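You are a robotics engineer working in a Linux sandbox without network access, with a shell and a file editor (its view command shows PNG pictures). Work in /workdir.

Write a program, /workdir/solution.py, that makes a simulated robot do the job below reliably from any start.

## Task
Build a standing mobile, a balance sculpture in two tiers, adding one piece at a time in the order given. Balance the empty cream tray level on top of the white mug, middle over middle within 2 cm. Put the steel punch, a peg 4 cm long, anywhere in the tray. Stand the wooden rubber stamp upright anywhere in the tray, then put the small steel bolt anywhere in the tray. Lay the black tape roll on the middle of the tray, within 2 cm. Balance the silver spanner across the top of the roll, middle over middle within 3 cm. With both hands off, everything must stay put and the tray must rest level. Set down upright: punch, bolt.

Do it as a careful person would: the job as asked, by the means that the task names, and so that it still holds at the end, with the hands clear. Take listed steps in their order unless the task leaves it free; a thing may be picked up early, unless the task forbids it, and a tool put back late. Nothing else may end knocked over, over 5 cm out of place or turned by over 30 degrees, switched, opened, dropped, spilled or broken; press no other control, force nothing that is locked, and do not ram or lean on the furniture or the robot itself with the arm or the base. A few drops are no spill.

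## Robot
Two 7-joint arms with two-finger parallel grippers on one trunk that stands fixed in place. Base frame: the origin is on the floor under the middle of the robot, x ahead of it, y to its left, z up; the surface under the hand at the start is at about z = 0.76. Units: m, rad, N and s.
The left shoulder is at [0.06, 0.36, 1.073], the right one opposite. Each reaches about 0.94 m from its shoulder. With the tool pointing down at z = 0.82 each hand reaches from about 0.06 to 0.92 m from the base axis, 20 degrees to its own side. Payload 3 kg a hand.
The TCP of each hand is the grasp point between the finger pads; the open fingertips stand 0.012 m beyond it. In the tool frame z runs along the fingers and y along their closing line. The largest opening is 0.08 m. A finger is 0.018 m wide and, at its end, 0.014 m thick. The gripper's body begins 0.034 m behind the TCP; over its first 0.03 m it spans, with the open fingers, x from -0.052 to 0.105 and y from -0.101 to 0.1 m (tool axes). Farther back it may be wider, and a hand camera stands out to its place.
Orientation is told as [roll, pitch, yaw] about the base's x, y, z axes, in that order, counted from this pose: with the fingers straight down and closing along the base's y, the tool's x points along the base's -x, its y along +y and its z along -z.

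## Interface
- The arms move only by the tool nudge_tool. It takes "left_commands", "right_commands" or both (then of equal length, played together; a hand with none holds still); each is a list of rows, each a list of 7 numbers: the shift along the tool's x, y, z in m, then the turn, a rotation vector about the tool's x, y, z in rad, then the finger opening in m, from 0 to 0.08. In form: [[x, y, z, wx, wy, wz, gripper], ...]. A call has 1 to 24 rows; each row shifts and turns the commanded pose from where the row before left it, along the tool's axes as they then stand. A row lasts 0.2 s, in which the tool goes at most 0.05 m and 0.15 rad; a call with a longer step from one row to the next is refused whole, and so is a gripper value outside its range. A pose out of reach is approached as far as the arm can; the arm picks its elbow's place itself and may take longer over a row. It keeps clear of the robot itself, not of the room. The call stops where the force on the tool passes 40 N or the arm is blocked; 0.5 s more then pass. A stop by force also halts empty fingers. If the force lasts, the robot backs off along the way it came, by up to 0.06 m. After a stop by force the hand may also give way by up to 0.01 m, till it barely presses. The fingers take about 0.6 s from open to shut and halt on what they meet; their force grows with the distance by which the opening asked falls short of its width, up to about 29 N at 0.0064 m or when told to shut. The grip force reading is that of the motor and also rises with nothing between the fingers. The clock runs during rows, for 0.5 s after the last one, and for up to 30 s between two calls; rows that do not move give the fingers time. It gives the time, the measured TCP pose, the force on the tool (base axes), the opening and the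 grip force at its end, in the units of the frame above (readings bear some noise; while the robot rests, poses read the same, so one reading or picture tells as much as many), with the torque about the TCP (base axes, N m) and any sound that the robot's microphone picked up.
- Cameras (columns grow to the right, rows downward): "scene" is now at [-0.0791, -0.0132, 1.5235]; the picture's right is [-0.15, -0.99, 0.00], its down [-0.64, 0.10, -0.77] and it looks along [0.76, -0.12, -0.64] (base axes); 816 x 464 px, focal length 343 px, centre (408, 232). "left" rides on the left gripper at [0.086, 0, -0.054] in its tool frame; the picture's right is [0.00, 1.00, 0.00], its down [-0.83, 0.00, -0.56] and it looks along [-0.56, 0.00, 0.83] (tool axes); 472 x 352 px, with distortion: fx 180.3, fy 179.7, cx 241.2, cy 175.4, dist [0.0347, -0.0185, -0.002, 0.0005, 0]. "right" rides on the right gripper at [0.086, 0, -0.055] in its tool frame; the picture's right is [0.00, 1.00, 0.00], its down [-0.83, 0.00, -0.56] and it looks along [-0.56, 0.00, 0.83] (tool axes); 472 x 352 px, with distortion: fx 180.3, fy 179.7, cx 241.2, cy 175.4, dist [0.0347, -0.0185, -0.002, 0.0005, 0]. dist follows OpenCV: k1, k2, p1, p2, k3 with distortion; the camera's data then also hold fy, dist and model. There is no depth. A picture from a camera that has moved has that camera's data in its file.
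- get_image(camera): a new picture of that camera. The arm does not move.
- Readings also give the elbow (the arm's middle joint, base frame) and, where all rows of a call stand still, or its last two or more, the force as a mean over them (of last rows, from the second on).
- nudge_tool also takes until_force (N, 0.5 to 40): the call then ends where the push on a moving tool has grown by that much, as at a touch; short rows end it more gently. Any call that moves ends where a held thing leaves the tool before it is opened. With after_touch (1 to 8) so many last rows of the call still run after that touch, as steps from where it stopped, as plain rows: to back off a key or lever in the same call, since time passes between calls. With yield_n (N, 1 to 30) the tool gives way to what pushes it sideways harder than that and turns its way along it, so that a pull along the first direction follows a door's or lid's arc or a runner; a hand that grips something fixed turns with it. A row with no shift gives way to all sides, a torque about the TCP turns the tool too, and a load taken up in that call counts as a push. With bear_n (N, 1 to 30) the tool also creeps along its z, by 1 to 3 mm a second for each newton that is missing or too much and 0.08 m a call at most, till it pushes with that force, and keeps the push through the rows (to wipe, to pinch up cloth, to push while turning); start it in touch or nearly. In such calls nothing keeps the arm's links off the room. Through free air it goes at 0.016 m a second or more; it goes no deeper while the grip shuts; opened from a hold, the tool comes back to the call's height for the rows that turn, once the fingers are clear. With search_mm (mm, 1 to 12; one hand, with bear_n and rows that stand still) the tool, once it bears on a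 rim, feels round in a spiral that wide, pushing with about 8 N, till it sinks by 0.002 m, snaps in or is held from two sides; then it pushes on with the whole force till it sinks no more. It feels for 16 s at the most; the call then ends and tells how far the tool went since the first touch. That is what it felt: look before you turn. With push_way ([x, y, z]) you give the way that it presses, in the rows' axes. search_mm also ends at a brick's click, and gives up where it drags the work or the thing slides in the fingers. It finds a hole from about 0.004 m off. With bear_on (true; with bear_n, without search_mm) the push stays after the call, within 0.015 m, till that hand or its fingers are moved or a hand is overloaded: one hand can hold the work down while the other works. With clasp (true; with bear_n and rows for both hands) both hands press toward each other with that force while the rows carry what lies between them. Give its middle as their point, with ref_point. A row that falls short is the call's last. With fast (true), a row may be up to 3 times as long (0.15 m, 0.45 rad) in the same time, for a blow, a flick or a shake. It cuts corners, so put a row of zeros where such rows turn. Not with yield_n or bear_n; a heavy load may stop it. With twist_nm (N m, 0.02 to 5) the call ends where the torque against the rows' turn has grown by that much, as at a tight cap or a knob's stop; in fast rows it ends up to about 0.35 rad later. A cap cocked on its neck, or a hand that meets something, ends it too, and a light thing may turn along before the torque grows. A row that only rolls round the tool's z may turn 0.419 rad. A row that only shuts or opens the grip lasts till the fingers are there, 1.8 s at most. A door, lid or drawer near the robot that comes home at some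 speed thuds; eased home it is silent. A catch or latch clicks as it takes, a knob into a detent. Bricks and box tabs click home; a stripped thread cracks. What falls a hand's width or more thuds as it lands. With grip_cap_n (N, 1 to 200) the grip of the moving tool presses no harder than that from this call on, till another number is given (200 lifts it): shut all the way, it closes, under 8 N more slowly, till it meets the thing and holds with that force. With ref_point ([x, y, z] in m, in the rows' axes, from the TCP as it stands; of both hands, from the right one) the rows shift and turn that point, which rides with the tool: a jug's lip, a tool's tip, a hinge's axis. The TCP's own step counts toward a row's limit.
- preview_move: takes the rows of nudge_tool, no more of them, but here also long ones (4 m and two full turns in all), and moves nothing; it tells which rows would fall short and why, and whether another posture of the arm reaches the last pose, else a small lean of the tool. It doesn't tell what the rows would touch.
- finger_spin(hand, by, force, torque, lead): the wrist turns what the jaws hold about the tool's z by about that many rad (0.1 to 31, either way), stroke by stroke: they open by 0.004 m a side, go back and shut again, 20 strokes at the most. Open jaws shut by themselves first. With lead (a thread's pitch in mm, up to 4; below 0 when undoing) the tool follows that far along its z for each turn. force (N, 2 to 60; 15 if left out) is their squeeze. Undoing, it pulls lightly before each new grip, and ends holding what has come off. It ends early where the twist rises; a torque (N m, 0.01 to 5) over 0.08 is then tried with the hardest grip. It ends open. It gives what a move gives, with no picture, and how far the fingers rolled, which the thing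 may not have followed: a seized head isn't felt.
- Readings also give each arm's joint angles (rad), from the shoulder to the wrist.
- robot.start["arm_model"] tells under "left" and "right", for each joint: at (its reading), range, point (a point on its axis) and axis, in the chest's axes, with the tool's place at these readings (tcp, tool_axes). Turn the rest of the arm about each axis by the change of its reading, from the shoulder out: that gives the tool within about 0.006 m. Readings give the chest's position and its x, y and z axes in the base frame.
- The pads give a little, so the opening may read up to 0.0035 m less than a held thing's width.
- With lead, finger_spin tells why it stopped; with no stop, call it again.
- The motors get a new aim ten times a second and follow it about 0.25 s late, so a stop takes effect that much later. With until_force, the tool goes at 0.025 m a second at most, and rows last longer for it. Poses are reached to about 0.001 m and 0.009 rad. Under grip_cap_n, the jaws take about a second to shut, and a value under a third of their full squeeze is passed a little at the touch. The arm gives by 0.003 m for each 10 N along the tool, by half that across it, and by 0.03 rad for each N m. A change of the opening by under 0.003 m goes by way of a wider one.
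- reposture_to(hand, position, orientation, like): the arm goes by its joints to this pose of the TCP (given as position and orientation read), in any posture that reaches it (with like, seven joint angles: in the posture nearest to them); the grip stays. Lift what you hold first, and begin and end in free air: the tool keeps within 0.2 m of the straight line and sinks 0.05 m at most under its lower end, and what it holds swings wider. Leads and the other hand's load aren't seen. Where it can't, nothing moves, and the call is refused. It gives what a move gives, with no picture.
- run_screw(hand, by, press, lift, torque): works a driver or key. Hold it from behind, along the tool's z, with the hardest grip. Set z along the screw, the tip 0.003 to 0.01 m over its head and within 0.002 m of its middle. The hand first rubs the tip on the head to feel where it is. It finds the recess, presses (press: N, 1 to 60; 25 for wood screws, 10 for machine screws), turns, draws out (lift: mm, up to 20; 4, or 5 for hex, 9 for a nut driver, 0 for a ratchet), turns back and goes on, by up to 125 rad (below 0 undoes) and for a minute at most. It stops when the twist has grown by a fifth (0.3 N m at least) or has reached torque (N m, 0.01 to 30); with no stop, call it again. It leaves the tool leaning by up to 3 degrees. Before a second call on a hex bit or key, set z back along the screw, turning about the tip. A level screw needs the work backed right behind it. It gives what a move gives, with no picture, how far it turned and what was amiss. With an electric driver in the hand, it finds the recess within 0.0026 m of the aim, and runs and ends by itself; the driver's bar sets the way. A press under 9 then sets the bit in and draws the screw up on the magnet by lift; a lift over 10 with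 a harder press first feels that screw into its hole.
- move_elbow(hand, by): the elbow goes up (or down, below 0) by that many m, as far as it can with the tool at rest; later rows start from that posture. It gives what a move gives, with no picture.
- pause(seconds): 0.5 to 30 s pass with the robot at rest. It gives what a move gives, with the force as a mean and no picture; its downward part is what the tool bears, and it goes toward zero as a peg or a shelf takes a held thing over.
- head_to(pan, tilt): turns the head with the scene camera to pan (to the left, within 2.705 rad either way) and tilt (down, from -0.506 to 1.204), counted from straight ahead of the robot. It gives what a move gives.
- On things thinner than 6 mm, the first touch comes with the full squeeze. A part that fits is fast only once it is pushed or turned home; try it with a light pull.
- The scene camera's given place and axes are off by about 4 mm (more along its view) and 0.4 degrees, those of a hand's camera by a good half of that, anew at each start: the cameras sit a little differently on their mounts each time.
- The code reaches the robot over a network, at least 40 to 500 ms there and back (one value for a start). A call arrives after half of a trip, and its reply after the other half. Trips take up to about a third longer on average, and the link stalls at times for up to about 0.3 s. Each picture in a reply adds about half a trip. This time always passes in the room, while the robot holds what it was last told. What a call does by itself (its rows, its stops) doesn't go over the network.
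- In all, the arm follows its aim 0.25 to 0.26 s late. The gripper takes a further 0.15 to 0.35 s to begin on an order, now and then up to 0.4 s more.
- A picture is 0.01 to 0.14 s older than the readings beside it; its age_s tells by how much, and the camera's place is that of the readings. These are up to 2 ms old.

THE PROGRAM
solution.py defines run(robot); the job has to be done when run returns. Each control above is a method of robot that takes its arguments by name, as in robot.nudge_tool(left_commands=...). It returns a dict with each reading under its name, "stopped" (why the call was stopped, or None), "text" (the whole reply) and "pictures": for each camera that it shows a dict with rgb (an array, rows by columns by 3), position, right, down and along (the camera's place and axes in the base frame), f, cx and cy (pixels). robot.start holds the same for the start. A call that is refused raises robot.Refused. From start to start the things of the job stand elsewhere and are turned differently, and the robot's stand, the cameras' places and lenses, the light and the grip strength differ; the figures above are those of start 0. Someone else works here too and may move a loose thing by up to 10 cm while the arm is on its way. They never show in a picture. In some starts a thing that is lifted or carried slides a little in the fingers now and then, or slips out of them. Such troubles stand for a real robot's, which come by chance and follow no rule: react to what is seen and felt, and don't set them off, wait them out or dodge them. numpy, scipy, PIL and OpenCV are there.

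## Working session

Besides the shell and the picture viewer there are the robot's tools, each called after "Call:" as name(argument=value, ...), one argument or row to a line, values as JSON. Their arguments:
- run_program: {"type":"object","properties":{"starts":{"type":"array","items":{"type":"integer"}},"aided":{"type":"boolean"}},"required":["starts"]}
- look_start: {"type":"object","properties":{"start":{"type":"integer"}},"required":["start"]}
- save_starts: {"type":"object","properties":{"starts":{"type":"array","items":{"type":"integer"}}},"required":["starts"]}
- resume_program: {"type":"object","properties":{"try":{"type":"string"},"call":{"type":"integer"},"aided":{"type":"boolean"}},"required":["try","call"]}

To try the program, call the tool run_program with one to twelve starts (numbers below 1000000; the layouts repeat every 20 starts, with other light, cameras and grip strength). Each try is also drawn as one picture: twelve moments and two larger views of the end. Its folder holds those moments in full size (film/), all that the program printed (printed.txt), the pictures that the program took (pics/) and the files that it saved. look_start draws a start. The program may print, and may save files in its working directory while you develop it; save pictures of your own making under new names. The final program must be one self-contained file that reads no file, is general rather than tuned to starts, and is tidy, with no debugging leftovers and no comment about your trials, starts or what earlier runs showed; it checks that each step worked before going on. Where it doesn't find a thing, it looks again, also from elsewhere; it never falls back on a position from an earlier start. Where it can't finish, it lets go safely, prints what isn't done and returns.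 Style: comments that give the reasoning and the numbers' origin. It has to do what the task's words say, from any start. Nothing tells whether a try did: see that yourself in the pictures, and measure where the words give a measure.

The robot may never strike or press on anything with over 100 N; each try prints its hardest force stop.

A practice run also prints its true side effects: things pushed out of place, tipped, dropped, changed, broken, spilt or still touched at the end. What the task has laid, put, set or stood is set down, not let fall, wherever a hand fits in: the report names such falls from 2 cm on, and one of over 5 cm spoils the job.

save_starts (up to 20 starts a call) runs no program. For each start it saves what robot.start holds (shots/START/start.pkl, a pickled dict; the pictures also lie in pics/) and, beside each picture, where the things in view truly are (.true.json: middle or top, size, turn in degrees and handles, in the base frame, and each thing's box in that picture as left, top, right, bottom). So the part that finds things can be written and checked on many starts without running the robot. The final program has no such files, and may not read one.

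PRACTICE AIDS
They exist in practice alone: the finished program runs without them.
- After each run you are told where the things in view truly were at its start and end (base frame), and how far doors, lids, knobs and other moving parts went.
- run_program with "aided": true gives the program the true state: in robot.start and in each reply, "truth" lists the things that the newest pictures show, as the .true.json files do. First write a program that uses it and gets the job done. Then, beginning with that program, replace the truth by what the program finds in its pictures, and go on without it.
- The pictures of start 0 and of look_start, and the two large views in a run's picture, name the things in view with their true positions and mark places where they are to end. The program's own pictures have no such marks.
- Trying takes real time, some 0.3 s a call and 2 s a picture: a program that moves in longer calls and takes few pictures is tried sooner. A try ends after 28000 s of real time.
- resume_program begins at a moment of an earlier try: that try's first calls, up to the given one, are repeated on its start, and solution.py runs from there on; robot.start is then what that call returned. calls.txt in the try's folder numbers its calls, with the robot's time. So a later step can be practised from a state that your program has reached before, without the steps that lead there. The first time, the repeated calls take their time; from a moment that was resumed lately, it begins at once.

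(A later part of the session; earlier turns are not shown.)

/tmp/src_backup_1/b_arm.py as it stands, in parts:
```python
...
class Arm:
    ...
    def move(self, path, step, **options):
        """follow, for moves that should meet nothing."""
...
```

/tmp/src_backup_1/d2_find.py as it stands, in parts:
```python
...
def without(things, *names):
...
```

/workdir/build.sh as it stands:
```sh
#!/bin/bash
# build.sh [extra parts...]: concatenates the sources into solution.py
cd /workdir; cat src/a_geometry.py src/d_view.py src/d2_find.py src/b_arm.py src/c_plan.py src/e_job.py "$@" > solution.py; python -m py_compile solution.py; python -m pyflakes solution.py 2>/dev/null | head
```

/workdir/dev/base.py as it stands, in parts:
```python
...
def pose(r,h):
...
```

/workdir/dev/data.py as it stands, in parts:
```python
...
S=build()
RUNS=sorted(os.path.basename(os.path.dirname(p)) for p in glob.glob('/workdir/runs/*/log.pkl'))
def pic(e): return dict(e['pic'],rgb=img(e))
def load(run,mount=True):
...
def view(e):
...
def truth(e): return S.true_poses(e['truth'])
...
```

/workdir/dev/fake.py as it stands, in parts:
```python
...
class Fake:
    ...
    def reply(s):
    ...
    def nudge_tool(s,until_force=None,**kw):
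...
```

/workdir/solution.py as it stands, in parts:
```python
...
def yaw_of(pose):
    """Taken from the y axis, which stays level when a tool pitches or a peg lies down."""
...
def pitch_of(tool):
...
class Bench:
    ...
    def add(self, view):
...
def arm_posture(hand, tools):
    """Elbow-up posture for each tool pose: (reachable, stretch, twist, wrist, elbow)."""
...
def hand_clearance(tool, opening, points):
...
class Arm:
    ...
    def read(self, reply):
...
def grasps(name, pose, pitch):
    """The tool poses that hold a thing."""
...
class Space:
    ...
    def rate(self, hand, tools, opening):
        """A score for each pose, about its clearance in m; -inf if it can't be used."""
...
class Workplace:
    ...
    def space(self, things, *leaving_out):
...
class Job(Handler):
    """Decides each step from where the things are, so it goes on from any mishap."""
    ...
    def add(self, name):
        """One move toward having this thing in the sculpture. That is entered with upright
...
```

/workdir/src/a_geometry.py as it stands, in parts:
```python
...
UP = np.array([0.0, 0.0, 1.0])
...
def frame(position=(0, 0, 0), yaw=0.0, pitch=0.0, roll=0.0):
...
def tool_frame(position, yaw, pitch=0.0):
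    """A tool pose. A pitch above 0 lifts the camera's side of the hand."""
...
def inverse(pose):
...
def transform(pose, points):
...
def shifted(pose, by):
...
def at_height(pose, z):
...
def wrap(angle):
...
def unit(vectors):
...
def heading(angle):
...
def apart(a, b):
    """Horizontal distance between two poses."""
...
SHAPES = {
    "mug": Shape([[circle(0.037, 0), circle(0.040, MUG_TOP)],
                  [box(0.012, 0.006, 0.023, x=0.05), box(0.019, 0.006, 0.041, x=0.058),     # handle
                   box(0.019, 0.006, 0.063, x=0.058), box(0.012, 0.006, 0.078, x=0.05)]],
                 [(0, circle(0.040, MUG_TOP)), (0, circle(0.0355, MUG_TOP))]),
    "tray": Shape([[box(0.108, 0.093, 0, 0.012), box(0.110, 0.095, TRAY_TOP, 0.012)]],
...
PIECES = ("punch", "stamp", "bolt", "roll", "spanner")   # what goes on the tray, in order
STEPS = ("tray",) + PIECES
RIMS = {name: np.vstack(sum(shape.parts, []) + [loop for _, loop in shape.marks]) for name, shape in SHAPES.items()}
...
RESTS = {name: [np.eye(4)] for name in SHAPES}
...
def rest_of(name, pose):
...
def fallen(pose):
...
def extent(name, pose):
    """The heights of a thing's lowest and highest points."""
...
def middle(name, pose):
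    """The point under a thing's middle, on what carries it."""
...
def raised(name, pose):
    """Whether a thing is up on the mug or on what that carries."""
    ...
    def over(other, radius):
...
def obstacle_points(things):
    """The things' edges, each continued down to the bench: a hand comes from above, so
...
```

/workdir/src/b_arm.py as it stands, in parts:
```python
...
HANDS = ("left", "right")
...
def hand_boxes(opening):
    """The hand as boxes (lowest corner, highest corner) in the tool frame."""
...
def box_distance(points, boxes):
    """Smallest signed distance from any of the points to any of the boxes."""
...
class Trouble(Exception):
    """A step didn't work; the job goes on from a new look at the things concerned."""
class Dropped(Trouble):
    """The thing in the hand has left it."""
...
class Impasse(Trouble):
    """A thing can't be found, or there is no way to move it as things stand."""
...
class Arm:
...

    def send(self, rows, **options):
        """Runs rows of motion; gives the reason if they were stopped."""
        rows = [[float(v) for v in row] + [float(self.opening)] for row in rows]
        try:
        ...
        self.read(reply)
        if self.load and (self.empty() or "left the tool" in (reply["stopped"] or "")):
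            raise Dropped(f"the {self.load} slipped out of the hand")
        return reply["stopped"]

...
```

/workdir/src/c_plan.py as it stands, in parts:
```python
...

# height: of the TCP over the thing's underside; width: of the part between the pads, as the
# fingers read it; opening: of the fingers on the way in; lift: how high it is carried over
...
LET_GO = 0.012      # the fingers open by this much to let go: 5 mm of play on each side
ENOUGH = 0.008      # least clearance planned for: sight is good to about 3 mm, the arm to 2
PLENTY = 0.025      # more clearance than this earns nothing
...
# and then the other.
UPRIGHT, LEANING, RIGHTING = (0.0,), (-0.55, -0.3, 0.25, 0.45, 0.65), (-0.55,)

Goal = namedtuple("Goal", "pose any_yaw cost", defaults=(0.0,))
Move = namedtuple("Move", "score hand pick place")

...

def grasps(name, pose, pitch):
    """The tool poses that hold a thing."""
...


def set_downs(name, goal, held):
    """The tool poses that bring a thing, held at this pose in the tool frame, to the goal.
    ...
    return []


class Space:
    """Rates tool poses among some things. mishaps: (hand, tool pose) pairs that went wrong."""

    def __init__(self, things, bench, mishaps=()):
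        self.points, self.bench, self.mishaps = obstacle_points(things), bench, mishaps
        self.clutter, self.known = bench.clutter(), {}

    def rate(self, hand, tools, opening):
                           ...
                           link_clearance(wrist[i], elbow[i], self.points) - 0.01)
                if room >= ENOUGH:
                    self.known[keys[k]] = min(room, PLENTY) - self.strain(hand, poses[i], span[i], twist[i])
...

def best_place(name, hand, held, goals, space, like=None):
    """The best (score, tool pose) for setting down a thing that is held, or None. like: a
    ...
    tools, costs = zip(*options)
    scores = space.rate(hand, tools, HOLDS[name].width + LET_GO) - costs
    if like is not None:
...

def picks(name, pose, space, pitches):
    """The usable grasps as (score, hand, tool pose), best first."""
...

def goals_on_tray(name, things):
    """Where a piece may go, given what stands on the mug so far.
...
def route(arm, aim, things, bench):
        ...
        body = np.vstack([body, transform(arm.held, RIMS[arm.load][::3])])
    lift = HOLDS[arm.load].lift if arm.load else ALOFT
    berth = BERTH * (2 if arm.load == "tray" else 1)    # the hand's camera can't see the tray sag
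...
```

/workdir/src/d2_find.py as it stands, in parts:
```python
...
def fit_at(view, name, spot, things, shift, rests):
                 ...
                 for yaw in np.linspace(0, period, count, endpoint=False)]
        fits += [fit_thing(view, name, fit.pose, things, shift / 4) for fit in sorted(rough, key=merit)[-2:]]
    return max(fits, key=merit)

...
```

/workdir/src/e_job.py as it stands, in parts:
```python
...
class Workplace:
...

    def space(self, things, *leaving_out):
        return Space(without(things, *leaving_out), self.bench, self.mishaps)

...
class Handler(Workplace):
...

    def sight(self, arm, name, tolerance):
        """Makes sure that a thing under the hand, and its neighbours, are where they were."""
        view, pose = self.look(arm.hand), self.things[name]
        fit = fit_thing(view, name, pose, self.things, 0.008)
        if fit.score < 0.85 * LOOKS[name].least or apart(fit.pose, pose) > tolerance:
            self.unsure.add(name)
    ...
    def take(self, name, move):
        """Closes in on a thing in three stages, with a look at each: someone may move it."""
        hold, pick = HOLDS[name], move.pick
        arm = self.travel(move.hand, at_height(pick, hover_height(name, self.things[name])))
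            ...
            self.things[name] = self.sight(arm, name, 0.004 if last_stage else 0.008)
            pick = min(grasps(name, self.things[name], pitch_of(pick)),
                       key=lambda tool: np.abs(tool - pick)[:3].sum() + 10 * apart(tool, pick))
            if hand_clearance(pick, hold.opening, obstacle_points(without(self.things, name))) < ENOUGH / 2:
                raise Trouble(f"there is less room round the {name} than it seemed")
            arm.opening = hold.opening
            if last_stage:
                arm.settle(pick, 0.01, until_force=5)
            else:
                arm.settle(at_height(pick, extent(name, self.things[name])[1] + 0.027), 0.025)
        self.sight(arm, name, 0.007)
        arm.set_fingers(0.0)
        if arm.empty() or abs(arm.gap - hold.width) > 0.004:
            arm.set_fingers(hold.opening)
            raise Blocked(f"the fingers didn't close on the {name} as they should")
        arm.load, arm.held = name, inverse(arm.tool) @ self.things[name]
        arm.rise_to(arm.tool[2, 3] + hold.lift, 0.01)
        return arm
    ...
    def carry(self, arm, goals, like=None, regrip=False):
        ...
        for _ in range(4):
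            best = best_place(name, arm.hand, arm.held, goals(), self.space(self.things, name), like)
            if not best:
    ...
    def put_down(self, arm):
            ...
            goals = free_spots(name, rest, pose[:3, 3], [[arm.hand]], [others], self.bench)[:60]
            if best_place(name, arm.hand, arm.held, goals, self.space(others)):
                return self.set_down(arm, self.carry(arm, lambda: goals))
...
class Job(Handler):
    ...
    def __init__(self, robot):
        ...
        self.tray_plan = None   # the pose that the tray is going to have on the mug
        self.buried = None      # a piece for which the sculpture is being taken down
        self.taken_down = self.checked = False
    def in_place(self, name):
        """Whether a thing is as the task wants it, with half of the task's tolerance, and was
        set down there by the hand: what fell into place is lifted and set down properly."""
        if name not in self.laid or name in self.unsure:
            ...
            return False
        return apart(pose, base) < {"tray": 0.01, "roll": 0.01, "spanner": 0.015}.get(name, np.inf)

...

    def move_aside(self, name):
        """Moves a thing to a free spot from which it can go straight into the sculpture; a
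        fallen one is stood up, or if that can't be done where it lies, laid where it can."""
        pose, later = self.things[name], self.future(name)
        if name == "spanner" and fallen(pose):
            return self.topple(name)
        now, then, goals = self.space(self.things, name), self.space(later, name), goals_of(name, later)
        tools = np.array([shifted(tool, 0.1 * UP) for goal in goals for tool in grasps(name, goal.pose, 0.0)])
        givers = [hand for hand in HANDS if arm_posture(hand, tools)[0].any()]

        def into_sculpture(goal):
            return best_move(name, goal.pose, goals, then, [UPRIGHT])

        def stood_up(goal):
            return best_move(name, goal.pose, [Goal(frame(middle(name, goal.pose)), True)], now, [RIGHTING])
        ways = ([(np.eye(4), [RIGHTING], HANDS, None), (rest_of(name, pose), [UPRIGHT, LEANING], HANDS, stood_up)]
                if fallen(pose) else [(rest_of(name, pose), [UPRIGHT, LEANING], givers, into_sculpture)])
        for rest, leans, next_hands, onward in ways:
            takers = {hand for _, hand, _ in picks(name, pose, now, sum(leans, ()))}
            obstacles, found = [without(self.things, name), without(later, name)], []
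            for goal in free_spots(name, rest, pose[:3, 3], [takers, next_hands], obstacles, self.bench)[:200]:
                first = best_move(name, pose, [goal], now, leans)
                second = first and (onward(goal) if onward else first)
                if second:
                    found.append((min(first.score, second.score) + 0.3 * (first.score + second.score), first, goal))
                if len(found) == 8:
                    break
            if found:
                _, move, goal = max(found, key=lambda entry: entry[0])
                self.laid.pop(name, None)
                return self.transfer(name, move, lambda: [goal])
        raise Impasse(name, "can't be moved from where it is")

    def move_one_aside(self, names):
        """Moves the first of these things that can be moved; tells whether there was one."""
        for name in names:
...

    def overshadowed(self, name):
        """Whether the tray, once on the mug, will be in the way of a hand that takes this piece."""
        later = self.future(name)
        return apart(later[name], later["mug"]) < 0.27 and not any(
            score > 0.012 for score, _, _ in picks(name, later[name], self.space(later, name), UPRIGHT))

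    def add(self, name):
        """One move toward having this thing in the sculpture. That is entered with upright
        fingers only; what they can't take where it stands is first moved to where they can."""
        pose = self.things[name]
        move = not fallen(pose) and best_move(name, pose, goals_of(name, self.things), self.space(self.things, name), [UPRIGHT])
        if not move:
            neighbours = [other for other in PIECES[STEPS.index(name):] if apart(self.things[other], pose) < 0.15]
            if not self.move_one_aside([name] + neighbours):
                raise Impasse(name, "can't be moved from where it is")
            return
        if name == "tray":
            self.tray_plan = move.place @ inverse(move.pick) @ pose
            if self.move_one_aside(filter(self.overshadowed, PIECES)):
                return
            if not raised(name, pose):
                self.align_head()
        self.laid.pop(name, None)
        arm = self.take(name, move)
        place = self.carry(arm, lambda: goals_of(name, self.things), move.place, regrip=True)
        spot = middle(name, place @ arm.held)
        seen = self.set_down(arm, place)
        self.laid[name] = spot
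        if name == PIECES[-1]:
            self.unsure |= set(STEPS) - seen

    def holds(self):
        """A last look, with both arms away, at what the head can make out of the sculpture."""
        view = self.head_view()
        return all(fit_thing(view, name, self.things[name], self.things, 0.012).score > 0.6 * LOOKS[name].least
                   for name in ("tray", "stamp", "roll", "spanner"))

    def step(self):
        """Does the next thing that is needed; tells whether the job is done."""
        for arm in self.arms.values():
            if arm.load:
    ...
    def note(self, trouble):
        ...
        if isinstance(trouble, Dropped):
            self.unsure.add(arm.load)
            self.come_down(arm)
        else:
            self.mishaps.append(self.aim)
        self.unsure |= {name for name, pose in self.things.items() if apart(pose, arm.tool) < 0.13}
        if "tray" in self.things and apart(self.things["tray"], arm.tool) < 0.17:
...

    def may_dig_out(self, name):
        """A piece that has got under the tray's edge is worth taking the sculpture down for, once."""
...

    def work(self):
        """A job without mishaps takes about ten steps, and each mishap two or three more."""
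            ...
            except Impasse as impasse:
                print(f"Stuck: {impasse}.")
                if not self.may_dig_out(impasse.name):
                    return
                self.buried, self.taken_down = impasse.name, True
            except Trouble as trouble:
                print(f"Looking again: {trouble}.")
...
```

View /workdir/view/m.png

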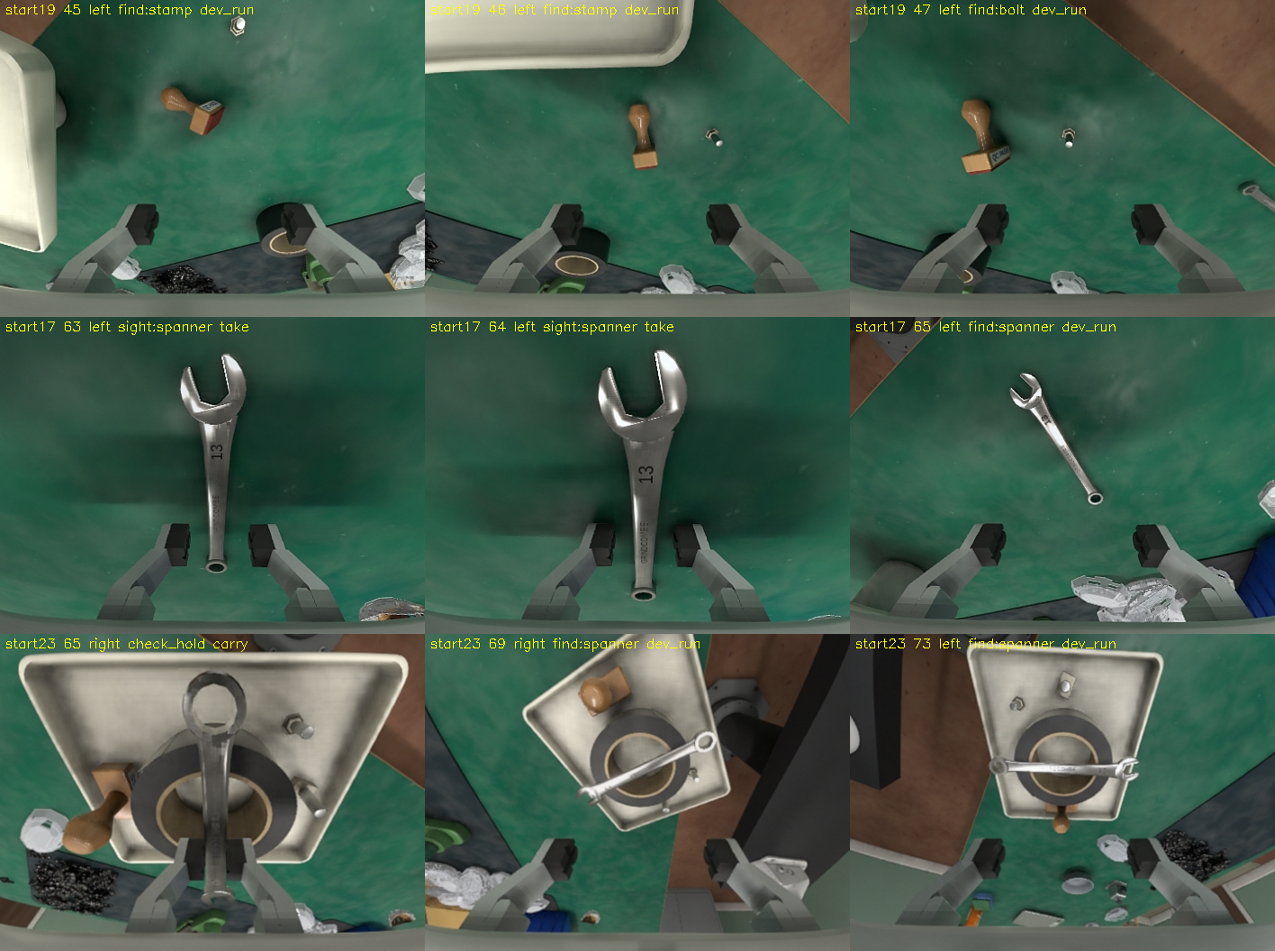

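```bash
cd /workdir/dev && export OMP_NUM_THREADS=1 && cat > q1.py <<'E'
from data import *
np.set_printoptions(precision=4,suppress=True,linewidth=150)
for run in [r for r in RUNS if r>='009']:
    L=load(run,False)
    for i,e in enumerate(L):
        if e['tag'].startswith('sight:spanner') and e['read'][e['cam']+'_position'][2]<0.78:
            r=e['read'];h=e['cam'];print(run,i,r[h+'_position'],r[h+'_orientation'],r[h+'_ft_force'],'next',L[i+1]['tag'],L[i+1]['read'][h+'_ft_force'])
for run,idx in (('010_start23',(69,73)),('010_start27',(69,70,71,72))):
    L=load(run)
    for i in idx:
        e=L[i];v=view(e);th=e['things']
        for k,rest in enumerate(S.RESTS['spanner']):
            f=S.fit_at(v,'spanner',S.middle('spanner',th['spanner']),th,0.016,[rest]);print(run,i,k,round(f.score,2),round(f.seen,2),S.middle('spanner',f.pose),S.colouring(v,'spanner',f.pose,th))
L=load('010_start27')
for i in (44,45,46,48,49,50):
    e=L[i];v=view(e);th=e['things'];f=S.fit_thing(v,'roll',th['roll'],th,0.008);print(i,e['tag'],f.score,f.seen,f.pose[:3,3],th['roll'][:3,3])
E
python q1.py
```

```text
009_start0 64 [0.5039, 0.3815, 0.773] [0.0, 0.003, 1.562] [-0.5, 0.0, -0.8] next check_hold carry [1.1, -0.3, -1.4]
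010_start17 23 [0.4086, 0.0595, 0.7734] [0.0, 0.0, -1.578] [-0.8, 0.0, -0.2] next check_hold carry [-0.4, 0.0, -1.2]
010_start17 64 [0.5396, 0.4103, 0.773] [0.005, 0.0, 0.009] [0.1, 0.5, 0.3] next find:spanner dev_run [0.5, -0.5, -0.4]
010_start17 68 [0.537, 0.4089, 0.7725] [0.0, -0.002, -3.14] [-0.4, 0.2, -0.6] next check_hold carry [0.0, 0.1, -0.5]
010_start18 58 [0.478, 0.1645, 0.7727] [-0.005, 0.0, 1.562] [-1.0, -0.3, -0.2] next check_hold carry [0.1, 0.8, -0.7]
010_start23 62 [0.5311, 0.16, 0.773] [-0.002, -0.003, 1.559] [-0.4, -0.3, 0.2] next check_hold carry [-0.1, -0.7, -0.6]
010_start24 75 [0.5959, 0.487, 0.7726] [0.002, -0.002, -1.583] [-0.4, 0.2, 0.4] next check_hold carry [-1.1, -0.5, -0.5]
010_start27 75 [0.5317, 0.3287, 0.7736] [0.0, -0.001, -1.597] [-0.3, -0.5, -0.8] next check_hold carry [0.5, -0.3, -0.4]
010_start27 81 [0.5093, 0.2316, 0.7731] [0.002, -0.007, 1.578] [-0.4, 0.4, 0.7] next check_hold carry [0.1, 0.6, -1.8]
010_start23 69 0 0.46 1.0 [ 0.4955 -0.1357  0.9043] ({'bench': np.float64(0.27944133831904483), 'wood': np.float64(0.0), 'pale': np.float64(0.7205586800208459)}, np.float64(0.9839034205231388))
010_start23 69 1 0.44 1.0 [ 0.4951 -0.1359  0.9043] ({'bench': np.float64(0.5256908582604449), 'wood': np.float64(0.0), 'pale': np.float64(0.474309141739555)}, np.float64(0.9391036318592816))
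010_start23 69 2 0.47 1.0 [ 0.4947 -0.1407  0.9043] ({'bench': np.float64(0.7332865397135416), 'wood': np.float64(0.0), 'pale': np.float64(0.2667134602864583)}, np.float64(0.6813909841138263))
010_start23 69 3 0.51 1.0 [ 0.4955 -0.1411  0.9043] ({'bench': np.float64(0.7999614062230231), 'wood': np.float64(0.0), 'pale': np.float64(0.20003859377697686)}, np.float64(0.6944532444868138))
010_start23 73 0 0.47 1.0 [ 0.4935 -0.1387  0.9043] ({'bench': np.float64(0.01784384768942128), 'wood': np.float64(0.0022119215649107227), 'pale': np.float64(0.9793311409328295)}, np.float64(0.6294183400051653))
010_start23 73 1 0.34 1.0 [ 0.4939 -0.1374  0.9043] ({'bench': np.float64(0.6190047845607851), 'wood': np.float64(0.0), 'pale': np.float64(0.38099519217886574)}, np.float64(0.6238212351418712))
010_start23 73 2 0.45 1.0 [ 0.4952 -0.1335  0.9043] ({'bench': np.float64(0.7130247090197257), 'wood': np.float64(0.03323183879593379), 'pale': np.float64(0.24985466176028706)}, np.float64(0.6565474604486077))
010_start23 73 3 0.41 1.0 [ 0.4898 -0.1353  0.9043] ({'bench': np.float64(0.46479322645399307), 'wood': np.float64(0.27499998304578993), 'pale': np.float64(0.25651397705078127)}, np.float64(0.5558595470353669))
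010_start27 69 0 0.2 1.0 [0.5191 0.3953 0.76  ] ({'bench': np.float64(0.8596644117342715), 'wood': np.float64(0.0), 'pale': np.float64(0.14012366865982734)}, np.float64(0.8533640663296569))
010_start27 69 1 0.25 1.0 [0.5323 0.3939 0.76  ] ({'bench': np.float64(0.7044802011477165), 'wood': np.float64(0.0), 'pale': np.float64(0.2927799823735579)}, np.float64(0.9150073559253247))
010_start27 69 2 0.35 1.0 [0.5231 0.3998 0.76  ] ({'bench': np.float64(0.6631186349051339), 'wood': np.float64(0.0), 'pale': np.float64(0.3368762561253139)}, np.float64(0.8619493167833011))
010_start27 69 3 0.39 1.0 [0.5245 0.3973 0.76  ] ({'bench': np.float64(0.6650097339184253), 'wood': np.float64(0.0), 'pale': np.float64(0.3345269537591315)}, np.float64(0.8297523151744496))
010_start27 70 0 0.29 1.0 [0.5344 0.3938 0.76  ] ({'bench': np.float64(0.5661153895455526), 'wood': np.float64(0.0), 'pale': np.float64(0.4249832179674007)}, np.float64(0.8817953137744698))
010_start27 70 1 0.34 1.0 [0.5352 0.3889 0.76  ] ({'bench': np.float64(0.5683320533078798), 'wood': np.float64(0.0), 'pale': np.float64(0.427529587637962)}, np.float64(0.8982917333217182))
010_start27 70 2 0.4 1.0 [0.5277 0.3755 0.76  ] ({'bench': np.float64(0.39350354768924556), 'wood': np.float64(0.0), 'pale': np.float64(0.601967460777844)}, np.float64(0.8565256701927815))
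010_start27 70 3 0.38 1.0 [0.5201 0.3772 0.76  ] ({'bench': np.float64(0.5915542504276391), 'wood': np.float64(0.0), 'pale': np.float64(0.3928518567265122)}, np.float64(0.7897233346040793))
010_start27 71 0 0.27 1.0 [0.5087 0.3844 0.76  ] ({'bench': np.float64(0.9779250194838933), 'wood': np.float64(0.0), 'pale': np.float64(0.01969841222759758)}, np.float64(0.8165497872728052))
010_start27 71 1 0.34 1.0 [0.5092 0.3867 0.76  ] ({'bench': np.float64(0.9852545096871782), 'wood': np.float64(0.0), 'pale': np.float64(0.012356347903491622)}, np.float64(0.799245095398073))
010_start27 71 2 0.34 1.0 [0.5156 0.3832 0.76  ] ({'bench': np.float64(0.695169279474089), 'wood': np.float64(0.0), 'pale': np.float64(0.2978657608326798)}, np.float64(0.8586287266402258))
010_start27 71 3 0.36 1.0 [0.5152 0.3839 0.76  ] ({'bench': np.float64(0.6948647526541507), 'wood': np.float64(0.0), 'pale': np.float64(0.29811796162727927)}, np.float64(0.8585521771493138))
010_start27 72 0 0.59 1.0 [0.5313 0.3295 0.76  ] ({'bench': np.float64(0.17853351518162033), 'wood': np.float64(0.0), 'pale': np.float64(0.8084797112471143)}, np.float64(0.9988337036968165))
010_start27 72 1 0.48 1.0 [0.5299 0.3288 0.76  ] ({'bench': np.float64(0.30233654569682944), 'wood': np.float64(0.0), 'pale': np.float64(0.685862496552427)}, np.float64(0.9445261667201247))
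010_start27 72 2 0.55 1.0 [0.5277 0.3265 0.76  ] ({'bench': np.float64(0.21177307536973197), 'wood': np.float64(0.0), 'pale': np.float64(0.7852352983972063)}, np.float64(0.9521784334101229))
010_start27 72 3 0.52 1.0 [0.5271 0.3267 0.76  ] ({'bench': np.float64(0.22310771639384921), 'wood': np.float64(0.0), 'pale': np.float64(0.7722654136228355)}, np.float64(0.9398446286219899))
44 sight:roll take 0.49112025 1.0 [0.8884 0.2293 0.76  ] [0.889  0.2302 0.76  ]
45 sight:roll take 0.42284894 0.9119496855345912 [0.888 0.23  0.76 ] [0.8884 0.2293 0.76  ]
46 sight:roll take 0.38141304 0.7327044025157232 [0.8888 0.2295 0.76  ] [0.888 0.23  0.76 ]
48 sight:roll take 0.5100994 1.0 [0.8883 0.2295 0.76  ] [0.8883 0.2293 0.76  ]
49 sight:roll take 0.45207536 0.9088050314465409 [0.8878 0.2297 0.76  ] [0.8883 0.2295 0.76  ]
50 sight:roll take 0.38749173 0.7358490566037735 [0.8886 0.2299 0.76  ] [0.8878 0.2297 0.76  ]
```

```bash
cd /workdir/dev && export OMP_NUM_THREADS=1 && cat > off.py <<'E'
from data import *
np.set_printoptions(precision=3,suppress=True,linewidth=150)
class Stop(Exception): pass
def job_at(run,idx):
    """A job without a robot, knowing what it knew at that picture."""
    L=load(run)
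    class R: pass
    r=R();r.start=dict(L[0]['read'],pictures={e['cam']:pic(e) for e in L[:3]})
    job=S.Job(r)
    for e in L[3:idx+1]:
        if e['cam']!='scene' or True: job.bench.add(view(e))
    for a in job.arms.values(): a.read(L[idx]['read'])
    job.things=dict(L[idx]['things']);job.L=L
    def transfer(name,move,goals): print('transfer',name,move.hand,round(move.score,3),move.pick[:3,3],np.degrees(S.yaw_of(move.pick)).round(),round(S.pitch_of(move.pick),2),'->',move.place[:3,3],np.degrees(S.yaw_of(move.place)).round(),round(S.pitch_of(move.place),2))
    job.transfer=transfer
    return job
E
cat > q2.py <<'E'
from off import *
job=job_at('010_start19',53)
pose=job.things['stamp'];print(pose)
sp=job.space(job.things,'stamp')
for p in (-0.55,-0.3,0,0.25,0.45,0.65):
    for t in S.grasps('stamp',pose,p):
        print(p,np.degrees(S.yaw_of(t)).round(),t[:3,3],S.hand_clearance(t,0.048,sp.points).round(3),[(h,S.arm_posture(h,t[None])[0][0],S.arm_posture(h,t[None])[2][0].round(2),sp.rate(h,[t],0.048)) for h in S.HANDS])
L=load('006_start33')
for i in (56,57,58,59):
    e=L[i];v=view(e);T=truth(e);th={n:p for n,(p,t) in T.items()}
    if 'spanner' not in th or e['cam']=='scene': continue
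    for k,rest in enumerate(S.RESTS['spanner']):
        sp=th['spanner'][:3,3].copy();sp[2]=0.76
        f=S.fit_at(v,'spanner',sp,th,0.016,[rest]);c=S.colouring(v,'spanner',f.pose,th);print(i,k,T['spanner'][1],round(f.score,2),round(f.seen,2),S.middle('spanner',f.pose),round(c[0]['pale'],2),round(c[1],2))
E
python q2.py; cat > /tmp/probe.py <<'E'
def run(robot):
    r=robot.nudge_tool(left_commands=[[0,0,0,0,0,0,0.0]]*2)
    print(r['text'])
E
cp /tmp/probe.py /workdir/solution.py
```

```text
[[ 0.244  0.629 -0.738  0.604]
 [ 0.197 -0.777 -0.597  0.077]
 [-0.949  0.    -0.314  0.79 ]
 [ 0.     0.     0.     1.   ]]
-0.55 39.0 [0.563 0.044 0.776] -0.025 [('left', np.False_, np.float64(1.87), array([-inf])), ('right', np.True_, np.float64(-0.01), array([-inf]))]
-0.3 39.0 [0.563 0.044 0.775] -0.019 [('left', np.True_, np.float64(1.58), array([-inf])), ('right', np.True_, np.float64(-0.01), array([-inf]))]
0 39.0 [0.563 0.044 0.773] -0.023 [('left', np.True_, np.float64(1.24), array([-inf])), ('right', np.True_, np.float64(-0.0), array([-inf]))]
0 -141.0 [0.563 0.044 0.773] 0.004 [('left', np.True_, np.float64(-1.9), array([-inf])), ('right', np.True_, np.float64(-3.15), array([-inf]))]
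0.25 -141.0 [0.563 0.044 0.775] -0.014 [('left', np.True_, np.float64(-1.62), array([-inf])), ('right', np.True_, np.float64(-3.15), array([-inf]))]
0.45 -141.0 [0.563 0.044 0.776] -0.023 [('left', np.True_, np.float64(-1.38), array([-inf])), ('right', np.True_, np.float64(-3.15), array([-inf]))]
0.65 -141.0 [0.563 0.044 0.776] -0.027 [('left', np.True_, np.float64(-1.18), array([-inf])), ('right', np.False_, np.float64(-3.42), array([-inf]))]
56 0 90 0.36 1.0 [0.698 0.385 0.76 ] 0.35 0.95
56 1 90 0.35 1.0 [0.7   0.396 0.76 ] 0.31 0.95
56 2 90 0.62 1.0 [0.693 0.397 0.76 ] 0.82 0.99
56 3 90 0.63 1.0 [0.693 0.383 0.76 ] 0.86 0.97
57 0 90 0.36 1.0 [0.698 0.386 0.76 ] 0.36 0.95
57 1 90 0.34 1.0 [0.702 0.384 0.76 ] 0.19 0.88
57 2 90 0.62 1.0 [0.693 0.397 0.76 ] 0.83 0.99
57 3 90 0.63 1.0 [0.693 0.382 0.76 ] 0.87 0.97
58 0 90 0.37 1.0 [0.698 0.386 0.76 ] 0.37 0.96
58 1 90 0.37 1.0 [0.702 0.394 0.76 ] 0.23 0.92
58 2 90 0.61 1.0 [0.694 0.398 0.76 ] 0.81 0.99
58 3 90 0.63 1.0 [0.694 0.383 0.76 ] 0.88 0.97
```

Call:
resume_program(
  try="010_start17",
  call=235,
  aided=true,
)

```text
start 17: the program ran to its end; ended at 522 s after 1 calls; force stops 0; side effects: spanner is still touched; picture: runs/011_start17/film.png
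truly, at the start (base frame, m): sample tray middle [0.523, -0.363, 0.772], turned 90.0 degrees; mug middle [0.624, -0.027, 0.807], turned -15.0 degrees; spare punch middle [0.535, 0.261, 0.78], turned -78.0 degrees; sample tray top [0.523, -0.363, 0.764], turned 90.0 degrees; rubber stamp middle [0.488, -0.009, 0.795], turned 89.0 degrees; cover bolt middle [0.475, 0.194, 0.773], turned 105.0 degrees; duct tape middle [0.742, 0.109, 0.784], turned 179.0 degrees; spanner middle [0.407, 0.061, 0.764], turned 90.0 degrees; mouse shell middle [0.859, 0.308, 0.782], turned 62.0 degrees; mouse shell middle [0.948, 0.342, 0.808], turned 105.0 degrees; mouse shell middle [0.918, 0.389, 0.793], turned 107.0 degrees; mouse shell middle [0.911, 0.394, 0.774], turned 91.0 degrees; mouse shell middle [0.982, 0.318, 0.783], turned 80.0 degrees
truly, at the end (base frame, m): sample tray middle [0.608, -0.021, 0.867], turned -148.0 degrees; mug middle [0.625, -0.027, 0.807], turned -14.0 degrees; spare punch middle [0.646, -0.091, 0.879], turned -79.0 degrees; rubber stamp middle [0.565, 0.05, 0.894], turned -150.0 degrees; duct tape middle [0.605, -0.025, 0.883], turned -69.0 degrees; spanner middle [0.537, 0.407, 0.764], turned -179.0 degrees; scorched mouse shell middle [0.73, 0.65, 0.774], turned 62.0 degrees; mouse shell middle [0.859, 0.308, 0.782], turned 62.0 degrees; mouse shell middle [0.911, 0.394, 0.774], turned 91.0 degrees; mouse shell middle [0.918, 0.389, 0.793], turned 107.0 degrees; mouse shell middle [0.948, 0.342, 0.808], turned 105.0 degrees; sponge middle [0.53, -0.95, 0.776]; mouse shell middle [0.98, 0.463, 0.797], turned 24.0 degrees
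time: 522.1
left_position: [0.5366, 0.4076, 0.7727]
left_orientation: [0.0, 0.0, -0.002]
left_ft_force: [0.8, -0.4, -1.1]
left_mean force: [0.03, 0.13, 0.47]
left_moment: [0.03, -0.09, -0.02]
left_finger_gap: 0.0131
left_grip_force: 25.9
left_joint angles: [0.374, 0.475, -0.386, 2.407, 0.55, 0.337, -0.499]
left_elbow: [0.2672, 0.3126, 1.317]
right_position: [0.3025, -0.7377, 1.0755]
right_orientation: [-0.003, 0.004, -1.003]
right_ft_force: [0.2, -0.4, 0.2]
right_mean force: [-0.06, 0.01, -0.13]
right_moment: [-0.02, 0.02, -0.02]
right_finger_gap: 0.0801
right_grip_force: 0.1
right_joint angles: [-0.791, -0.304, -0.195, 2.381, -0.07, 1.063, 0.061]
right_elbow: [0.0352, -0.3601, 1.3983]
left joints allow a turn about the tool's z of: [4.363, -2.967]
chest position: [-0.0001, -0.0, 1.073]
chest axes: [[1.0, 0.0, 0.0], [0.0, 1.0, 0.0], [0.0, 0.0, 1.0]]
head pan, tilt: [-0.037, 0.852]
```

```bash
cd /workdir && cp -r src /tmp/src_backup_2 && python - <<'E'
import re
def sub(path,a,b,n=1):
    s=open(path).read();assert s.count(a)>=1,(path,a);assert n==0 or s.count(a)==n,(path,a,s.count(a));open(path,'w').write(s.replace(a,b))
P='src/c_plan.py'
s=open(P).read()
i=s.index("# height: of the TCP");j=s.index("ENOUGH = 0.008")
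s=s[:i]+'''# height: of the TCP along the thing's own axis; width: of the part between the pads, as the
# fingers read it; play: by which they are wider on the way in; skews: of the hand against a
# thing that has fallen over.
Hold = namedtuple("Hold", "height width play skews", defaults=(0.023, (0.0,)))
HOLDS = {
    "tray": Hold(0.019, 0.004),     # the wall, fingertips 3 mm over the floor
    "punch": Hold(0.028, 0.009),    # the shank, above the foot
    "stamp": Hold(0.055, 0.024),    # the knob's widest part
    "bolt": Hold(0.021, 0.007),     # the shank, above the head
    "roll": Hold(0.034, 0.019),     # the wall: the roll is wider than the hand
    "spanner": Hold(0.0, 0.013),    # the shaft's middle, as low as the fingers go
}
# How high each is carried over the bench: just so that it falls clear of the fingers should it slip out.
LIFT = {"tray": 0.025, "punch": 0.028, "stamp": 0.031, "bolt": 0.022, "roll": 0.030, "spanner": 0.018}
LET_GO = 0.012      # the fingers open by this much to let go: 5 mm of play on each side
SCANT = 0.003       # the clearance that has to do where a thing is hemmed in
'''+s[j:]
s=s.replace('''UPRIGHT, LEANING, RIGHTING = (0.0,), (-0.55, -0.3, 0.25, 0.45, 0.65), (-0.55,)''','''UPRIGHT, LEANING, RIGHTING = (0.0,), (-0.55, -0.3, 0.25, 0.45, 0.65), (-0.55, 0.85)''')
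s=s.replace('''"score hand pick place")''','''"score hand hold pick place")''')
i=s.index("def grasps(");j=s.index("def set_downs(")
s=s[:i]+'''def makeshift_holds(name, pose):
    """Holds for getting a thing out of a tight spot: with little play, and for one that has
    fallen over also askew (the closing pads turn it straight), by its foot, or end to end."""
    hold = HOLDS[name]
    holds = [hold._replace(play=LET_GO)]
    if fallen(pose):
        foot, length = np.vstack(SHAPES[name].parts[0]), RIMS[name][:, 2].max()
        across = transform(pose, foot) @ unit(np.cross(UP, pose[:3, 2]))
        holds += [hold._replace(skews=(-0.5, -0.25, 0.25, 0.5)),
                  Hold(foot[:, 2].mean(), np.ptp(across) - 0.001, LET_GO + 0.002, (-0.15, 0.0, 0.15))]
        if length < 0.06:
            holds.append(Hold(length / 2, length, LET_GO + 0.002, np.pi / 2 + np.array([-0.15, 0.0, 0.15])))
    return holds


def grasps(name, pose, hold, pitch):
    """The tool poses that hold a thing."""
    hub, own = transform(pose, hold.height * UP), yaw_of(pose)
    hub[2] = max(hub[2] * (name != "spanner"), extent(name, pose)[0] + tip_depth(pitch) + 0.001)
    if name == "tray":      # the middle of a long wall: the shortest lever
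        spots = [(0.093 * heading(own + side), own + flip)
                 for side in (-np.pi / 2, np.pi / 2) for flip in (0, np.pi)]
    elif name == "roll":    # anywhere round the wall, with either finger in the hole
        spots = [(0.0478 * heading(yaw + side), yaw) for yaw in TURNS for side in (-np.pi / 2, np.pi / 2)]
    elif name == "spanner":
        spots = [(0, own), (0, own + np.pi)]
    elif fallen(pose):
        spots = [(0, np.arctan2(pose[1, 2], pose[0, 2]) + skew + flip) for skew in hold.skews for flip in (0, np.pi)]
    else:                   # shanks and knob are round
        spots = [(0, yaw + own * (name == "stamp")) for yaw in TURNS]
    tools = [tool_frame(hub + offset, yaw, pitch) for offset, yaw in spots]
    # On its narrow end the stamp's block is so tall that the hand's body may meet it.
    own_points, body = transform(pose, RIMS[name]), hand_boxes(0.0)[:2]
    return [tool for tool in tools if not fallen(pose) or box_distance(transform(inverse(tool), own_points), body) > SCANT]


'''+s[j:]
s=s.replace('''    def __init__(self, things, bench, mishaps=()):
        self.points, self.bench, self.mishaps = obstacle_points(things), bench, mishaps
''','''    def __init__(self, things, bench, mishaps, least):
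        self.points, self.bench, self.mishaps, self.least = obstacle_points(things), bench, mishaps, least
''').replace("if room >= ENOUGH:","if room >= self.least:")
s=s.replace('''    """Rates tool poses among some things. mishaps: (hand, tool pose) pairs that went wrong."""''','''    """Rates tool poses among some things. mishaps: (hand, tool pose) pairs that went wrong;
    least: the clearance that a pose must have."""''')
s=s.replace("def best_place(name, hand, held, goals, space, like=None):","def best_place(name, hand, held, width, goals, space, like=None):")
s=s.replace("space.rate(hand, tools, HOLDS[name].width + LET_GO)","space.rate(hand, tools, width + LET_GO)")
i=s.index("def picks(");j=s.index("def goals_on_tray(")
s=s[:i]+'''def picks(name, pose, space, pitches, holds=None):
    """The usable grasps as (score, hand, hold, tool pose), best first."""
    found = []
    for hold in holds or [HOLDS[name]]:
        tools = [tool for pitch in pitches for tool in grasps(name, pose, hold, pitch)]
        found += [(score, hand, hold, tool) for hand in HANDS
                  for score, tool in zip(space.rate(hand, tools, hold.width + hold.play), tools) if np.isfinite(score)]
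    return sorted(found, key=lambda pick: -pick[0])


def best_move(name, pose, options, goals, space):
    """The best way to take a thing by one of these picks to one of the goals, or None."""
    best = None
    for score, hand, hold, tool in options:
        if best and score * 1.2 + 0.2 * PLENTY <= best.score:
            break
        place = best_place(name, hand, inverse(tool) @ pose, hold.width, goals, space)
        if place:
            # The tighter end counts most; a shorter turn of the wrist breaks ties.
            total = min(score, place[0]) + 0.2 * (score + place[0]) - 0.0003 * abs(wrap(yaw_of(place[1]) - yaw_of(tool)))
            if not best or total > best.score:
                best = Move(total, hand, hold, tool, place[1])
    return best


def direct_move(name, pose, goals, space, pitches):
    return best_move(name, pose, picks(name, pose, space, pitches), goals, space)


'''+s[j:]
s=s.replace("lift = HOLDS[arm.load].lift if arm.load else ALOFT","lift = LIFT.get(arm.load, ALOFT)")
open(P,'w').write(s)

F='src/d2_find.py'
sub(F,'''        fits += [fit_thing(view, name, fit.pose, things, shift / 4) for fit in sorted(rough, key=merit)[-2:]]
    return max(fits, key=merit)''','''        fine = [fit_thing(view, name, fit.pose, things, shift / 4) for fit in sorted(rough, key=merit)[-2:]]
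        # The outline of a spanner on edge is little more than a line, and fits along any straight edge.
        fits += [fit._replace(score=fit.score - 0.12 * (name == "spanner" and fallen(rest))) for fit in fine]
    return max(fits, key=merit)''')

A='src/b_arm.py'
sub(A,'''        if self.load and (self.empty() or "left the tool" in (reply["stopped"] or "")):
            raise Dropped(f"the {self.load} slipped out of the hand")
        return reply["stopped"]''','''        lost = "left the tool" in (reply["stopped"] or "")
        if self.load and (lost or self.empty()):
            raise Dropped(f"the {self.load} slipped out of the hand")
        # A loss at the very end of one call stops the next in its first row.
        return self.send(motions, **options) if lost else reply["stopped"]''')
sub(A,'''    def send(self, rows, **options):''','''    def send(self, motions, **options):''')
sub(A,'''rows = [[float(v) for v in row] + [float(self.opening)] for row in rows]''','''rows = [[float(v) for v in motion] + [float(self.opening)] for motion in motions]''')

J='src/e_job.py'
sub(J,'''    def space(self, things, *leaving_out):
        return Space(without(things, *leaving_out), self.bench, self.mishaps)''','''    def space(self, things, *leaving_out, least=ENOUGH):
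        return Space(without(things, *leaving_out), self.bench, self.mishaps, least)''')
sub(J,'''    def sight(self, arm, name, tolerance):
        """Makes sure that a thing under the hand, and its neighbours, are where they were."""
        view, pose = self.look(arm.hand), self.things[name]
        fit = fit_thing(view, name, pose, self.things, 0.008)
        if fit.score < 0.85 * LOOKS[name].least or apart(fit.pose, pose) > tolerance:''','''    def sight(self, arm, name, tolerance, light=0.85):
        """Makes sure that a thing under the hand, and its neighbours, are where they were.
        light: the share of the usual score that is asked for in the hand's shade."""
        view, pose = self.look(arm.hand), self.things[name]
        fit = fit_thing(view, name, pose, self.things, 0.008)
        if fit.score < light * LOOKS[name].least or apart(fit.pose, pose) > tolerance:''')
sub(J,"hold, pick = HOLDS[name], move.pick","hold, pick = move.hold, move.pick")
sub(J,'''            pick = min(grasps(name, self.things[name], pitch_of(pick)),
                       key=lambda tool: np.abs(tool - pick)[:3].sum() + 10 * apart(tool, pick))
            if hand_clearance(pick, hold.opening, obstacle_points(without(self.things, name))) < ENOUGH / 2:
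                raise Trouble(f"there is less room round the {name} than it seemed")
            arm.opening = hold.opening
            if last_stage:
                arm.settle(pick, 0.01, until_force=5)
            else:
                arm.settle(at_height(pick, extent(name, self.things[name])[1] + 0.027), 0.025)
        self.sight(arm, name, 0.007)
        arm.set_fingers(0.0)
        if arm.empty() or abs(arm.gap - hold.width) > 0.004:
            arm.set_fingers(hold.opening)''','''            pick = min(grasps(name, self.things[name], hold, pitch_of(pick)), default=pick,
                       key=lambda tool: np.abs(tool - pick)[:3].sum() + 10 * apart(tool, pick))
            arm.opening = hold.width + hold.play
            if hand_clearance(pick, arm.opening, obstacle_points(without(self.things, name))) < SCANT / 2:
                raise Trouble(f"there is less room round the {name} than it seemed")
            if last_stage:
                arm.settle(pick, 0.01, until_force=5)
            else:
                arm.settle(at_height(pick, extent(name, self.things[name])[1] + 0.027), 0.025)
        self.sight(arm, name, 0.007, light=0.65)
        arm.set_fingers(0.0)
        if arm.empty() or abs(arm.gap - hold.width) > 0.004:
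            arm.set_fingers(hold.width + hold.play)''')
sub(J,"arm.rise_to(arm.tool[2, 3] + hold.lift, 0.01)","arm.rise_to(arm.tool[2, 3] + LIFT[name], 0.01)")
sub(J,"best_place(name, arm.hand, arm.held, goals(), ","best_place(name, arm.hand, arm.held, arm.gap, goals(), ")
sub(J,"best_place(name, arm.hand, arm.held, goals, self","best_place(name, arm.hand, arm.held, arm.gap, goals, self")
s=open(J).read()
i=s.index("    def move_aside(self, name):");j=s.index("    def move_one_aside(")
s=s[:i]+'''    def move_aside(self, name):
        """Moves a thing to a free spot from which it can go straight into the sculpture. A
        fallen one is stood up or, if that can't be done where it lies, laid where it can."""
        pose, later = self.things[name], self.future(name)
        if name == "spanner" and fallen(pose):
            return self.topple(name)
        now, then, goals = self.space(self.things, name), self.space(later, name), goals_of(name, later)
        tools = np.array([shifted(tool, 0.1 * UP) for goal in goals for tool in grasps(name, goal.pose, HOLDS[name], 0.0)])
        givers = [hand for hand in HANDS if arm_posture(hand, tools)[0].any()]

        def onward(goal):
            if fallen(goal.pose):
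                return direct_move(name, goal.pose, [Goal(frame(middle(name, goal.pose)), True)], now, RIGHTING)
            return direct_move(name, goal.pose, goals, then, UPRIGHT)
        rest, pitches = rest_of(name, pose), UPRIGHT + LEANING
        ways = [(np.eye(4), picks(name, pose, now, RIGHTING))] if fallen(pose) else []
        ways += [(rest, picks(name, pose, now, pitches)),
                 (rest, picks(name, pose, self.space(self.things, name, least=SCANT), pitches, makeshift_holds(name, pose)))]
        for rest, options in ways:
            hands = [{hand for _, hand, _, _ in options}, HANDS if fallen(rest) else givers]
            obstacles, found = [without(self.things, name), without(later, name)], []
            for goal in free_spots(name, rest, pose[:3, 3], hands, obstacles, self.bench)[:200]:
                first = best_move(name, pose, options[:24], [goal], now)
                second = first and onward(goal)
                if second:
                    found.append((min(first.score, second.score) + 0.3 * (first.score + second.score), first, goal))
                if len(found) == 8:
                    break
            if found:
                _, move, goal = max(found, key=lambda entry: entry[0])
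                self.laid.pop(name, None)
                return self.transfer(name, move, lambda: [goal])
        raise Impasse(name, "can't be moved from where it is")

'''+s[j:]
i=s.index("    def overshadowed(");j=s.index("    def holds(self):")
s=s[:i]+'''    def overshadowed(self, name):
        """Whether the tray, once on the mug, will be in the way of a hand that takes this piece."""
        later = self.future(name)
        return apart(later[name], later["mug"]) < 0.27 and not any(
            score > 0.012 for score, *_ in picks(name, later[name], self.space(later, name), UPRIGHT))

    def in_the_way(self, name):
        """The fewest loose pieces, nearest first, that have to go before a hand gets at a thing."""
        pose = self.things[name]
        near = sorted((other for other in PIECES if other != name and not raised(other, self.things[other])),
                      key=lambda other: apart(self.things[other], pose))
        for count in range(len(near) + 1):
            if picks(name, pose, self.space(self.things, name, *near[:count]), UPRIGHT + LEANING):
                return near[:count]
        return []

    def add(self, name):
        """One move toward having this thing in the sculpture. That is entered with upright
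        fingers only; what they can't take where it stands is first moved to where they can."""
        pose, space = self.things[name], self.space(self.things, name)
        move = not fallen(pose) and direct_move(name, pose, goals_of(name, self.things), space, UPRIGHT)
        if not move:
            if not self.move_one_aside([name]) and not self.move_one_aside(self.in_the_way(name)):
                raise Impasse(name, "can't be moved from where it is")
            return
        if name == "tray":
            self.tray_plan = move.place @ inverse(move.pick) @ pose
            if self.move_one_aside(filter(self.overshadowed, PIECES)):
                return
            if not raised(name, pose):
                self.align_head()
        self.laid.pop(name, None)
        arm = self.take(name, move)
        place = self.carry(arm, lambda: goals_of(name, self.things), move.place, regrip=True)
        self.laid[name] = middle(name, place @ arm.held)
        seen = self.set_down(arm, place)
        if name == PIECES[-1]:
            self.unsure |= set(STEPS) - seen

'''+s[j:]
open(J,'w').write(s)
sub(J,'''        self.buried = None      # a piece''','''        self.stuck = set()      # things in the sculpture that no hand gets at
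        self.buried = None      # a piece''')
sub(J,'''        """Whether a thing is as the task wants it, with half of the task's tolerance, and was
        set down there by the hand: what fell into place is lifted and set down properly."""''','''        """Whether a thing is as the task wants it and was set down there by the hand: what fell
        into place is lifted and set down properly. Half of the task's tolerance is kept in
        reserve, or 3 mm of it where the thing can't be corrected."""''')
sub(J,'''        return apart(pose, base) < {"tray": 0.01, "roll": 0.01, "spanner": 0.015}.get(name, np.inf)''','''        tolerance = {"tray": 0.02, "roll": 0.02, "spanner": 0.03}.get(name, np.inf)
        return apart(pose, base) < (tolerance - 0.003 if name in self.stuck else tolerance / 2)''')
sub(J,'''            self.unsure.add(arm.load)
            self.come_down(arm)
        else:''','''            self.unsure.add(arm.load)
            if arm.tool[2, 3] > self.aim[1][2, 3] + 0.015:      # from lower down, it is as good as set down
                self.laid.pop(arm.load, None)
            self.come_down(arm)
        else:''')
sub(J,'''                print(f"Stuck: {impasse}.")
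                if not self.may_dig_out(impasse.name):
                    return
                self.buried, self.taken_down = impasse.name, True
''','''                print(f"Stuck: {impasse}.")
                if not self.way_out(impasse.name):
                    return
''')
s=open(J).read()
i=s.index("    def may_dig_out(");j=s.index("    def work(self):")
s=s[:i]+'''    def way_out(self, name):
        """What no hand gets at in the sculpture may do as it is. A piece that has got under
        the tray's edge is worth taking the sculpture down for, once."""
        if len(self.things) < len(SHAPES):
            return False
        pose, tray = self.things[name], self.things["tray"]
        if raised(name, pose) and name not in self.stuck | self.unsure:
            self.stuck.add(name)
            self.laid[name] = middle(name, pose)
            return self.in_place(name)
        if self.taken_down or name not in PIECES or not raised("tray", tray) or apart(pose, tray) > 0.25:
            return False
        self.buried, self.taken_down = name, True
        return True

'''+s[j:]
open(J,'w').write(s)
E
cat > src/y_inject.py <<'E'


def inject_run(robot,chance=0.5,most=6,names=STEPS,where='any'):
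    rng=np.random.default_rng(int(np.asarray(robot.start['pictures']['scene']['rgb']).sum()))
    st=dict(load=None,left=None,count=0,done=set())
    def hook(tap,f,kw):
        hand='left' if 'left_commands' in kw else 'right';arm=tap.job.arms[hand];key=hand+'_commands';rows=kw[key]
        if arm.load is None or rows[0][6]>0: st['load']=None;return f(**kw)
        if st['load'] is None:
            st['load']=arm.load;st['left']=None
            if arm.load in names and arm.load not in st['done'] and st['count']<most and rng.random()<chance:
                st['left']=int(rng.integers(*{'any':(5,60),'early':(5,35),'late':(30,65)}[where]))
        if st['left'] is None or 'until_force' in kw or st['left']>len(rows):
            if st['left'] is not None: st['left']-=len(rows)
            return f(**kw)
        k=max(st['left'],1);st['left']=None;st['count']+=1;st['done'].add(arm.load)
        rows=[list(r) for r in rows[:k+3]]
        for r in rows[k-1:]: r[6]=arm.gap+0.01
        f(**{key:rows});r=f(**{key:[[0]*7]*2})
        print('INJECT',arm.load,'at',np.round(r[hand+'_position'],3))
        return dict(r,stopped='the held thing left the tool')
    dev_run(robot,hook)
E
cat > /tmp/r.py <<'E'
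def run(robot): inject_run(robot,0.8,6,('punch','stamp','bolt','spanner'),'early')
E
./build.sh src/x_aided.py src/y_inject.py /tmp/r.py; cd dev; export OMP_NUM_THREADS=1; cat > q2.py <<'E'
from off import *
import time
job=job_at('010_start19',53);job.laid={}
t=time.time();job.move_aside('stamp');print(time.time()-t)
job=job_at('010_start23',73)
t=time.time()
try: job.move_aside('spanner')
except Exception as e: print(e)
print(time.time()-t)
E
python q2.py
```

```text
transfer stamp right 0.032 [0.597 0.071 0.787] -150.0 0.0 -> [0.66  0.058 0.787] 81.0 0.0
1.1762919425964355
'R' object has no attribute 'Refused'
0.31406140327453613
```

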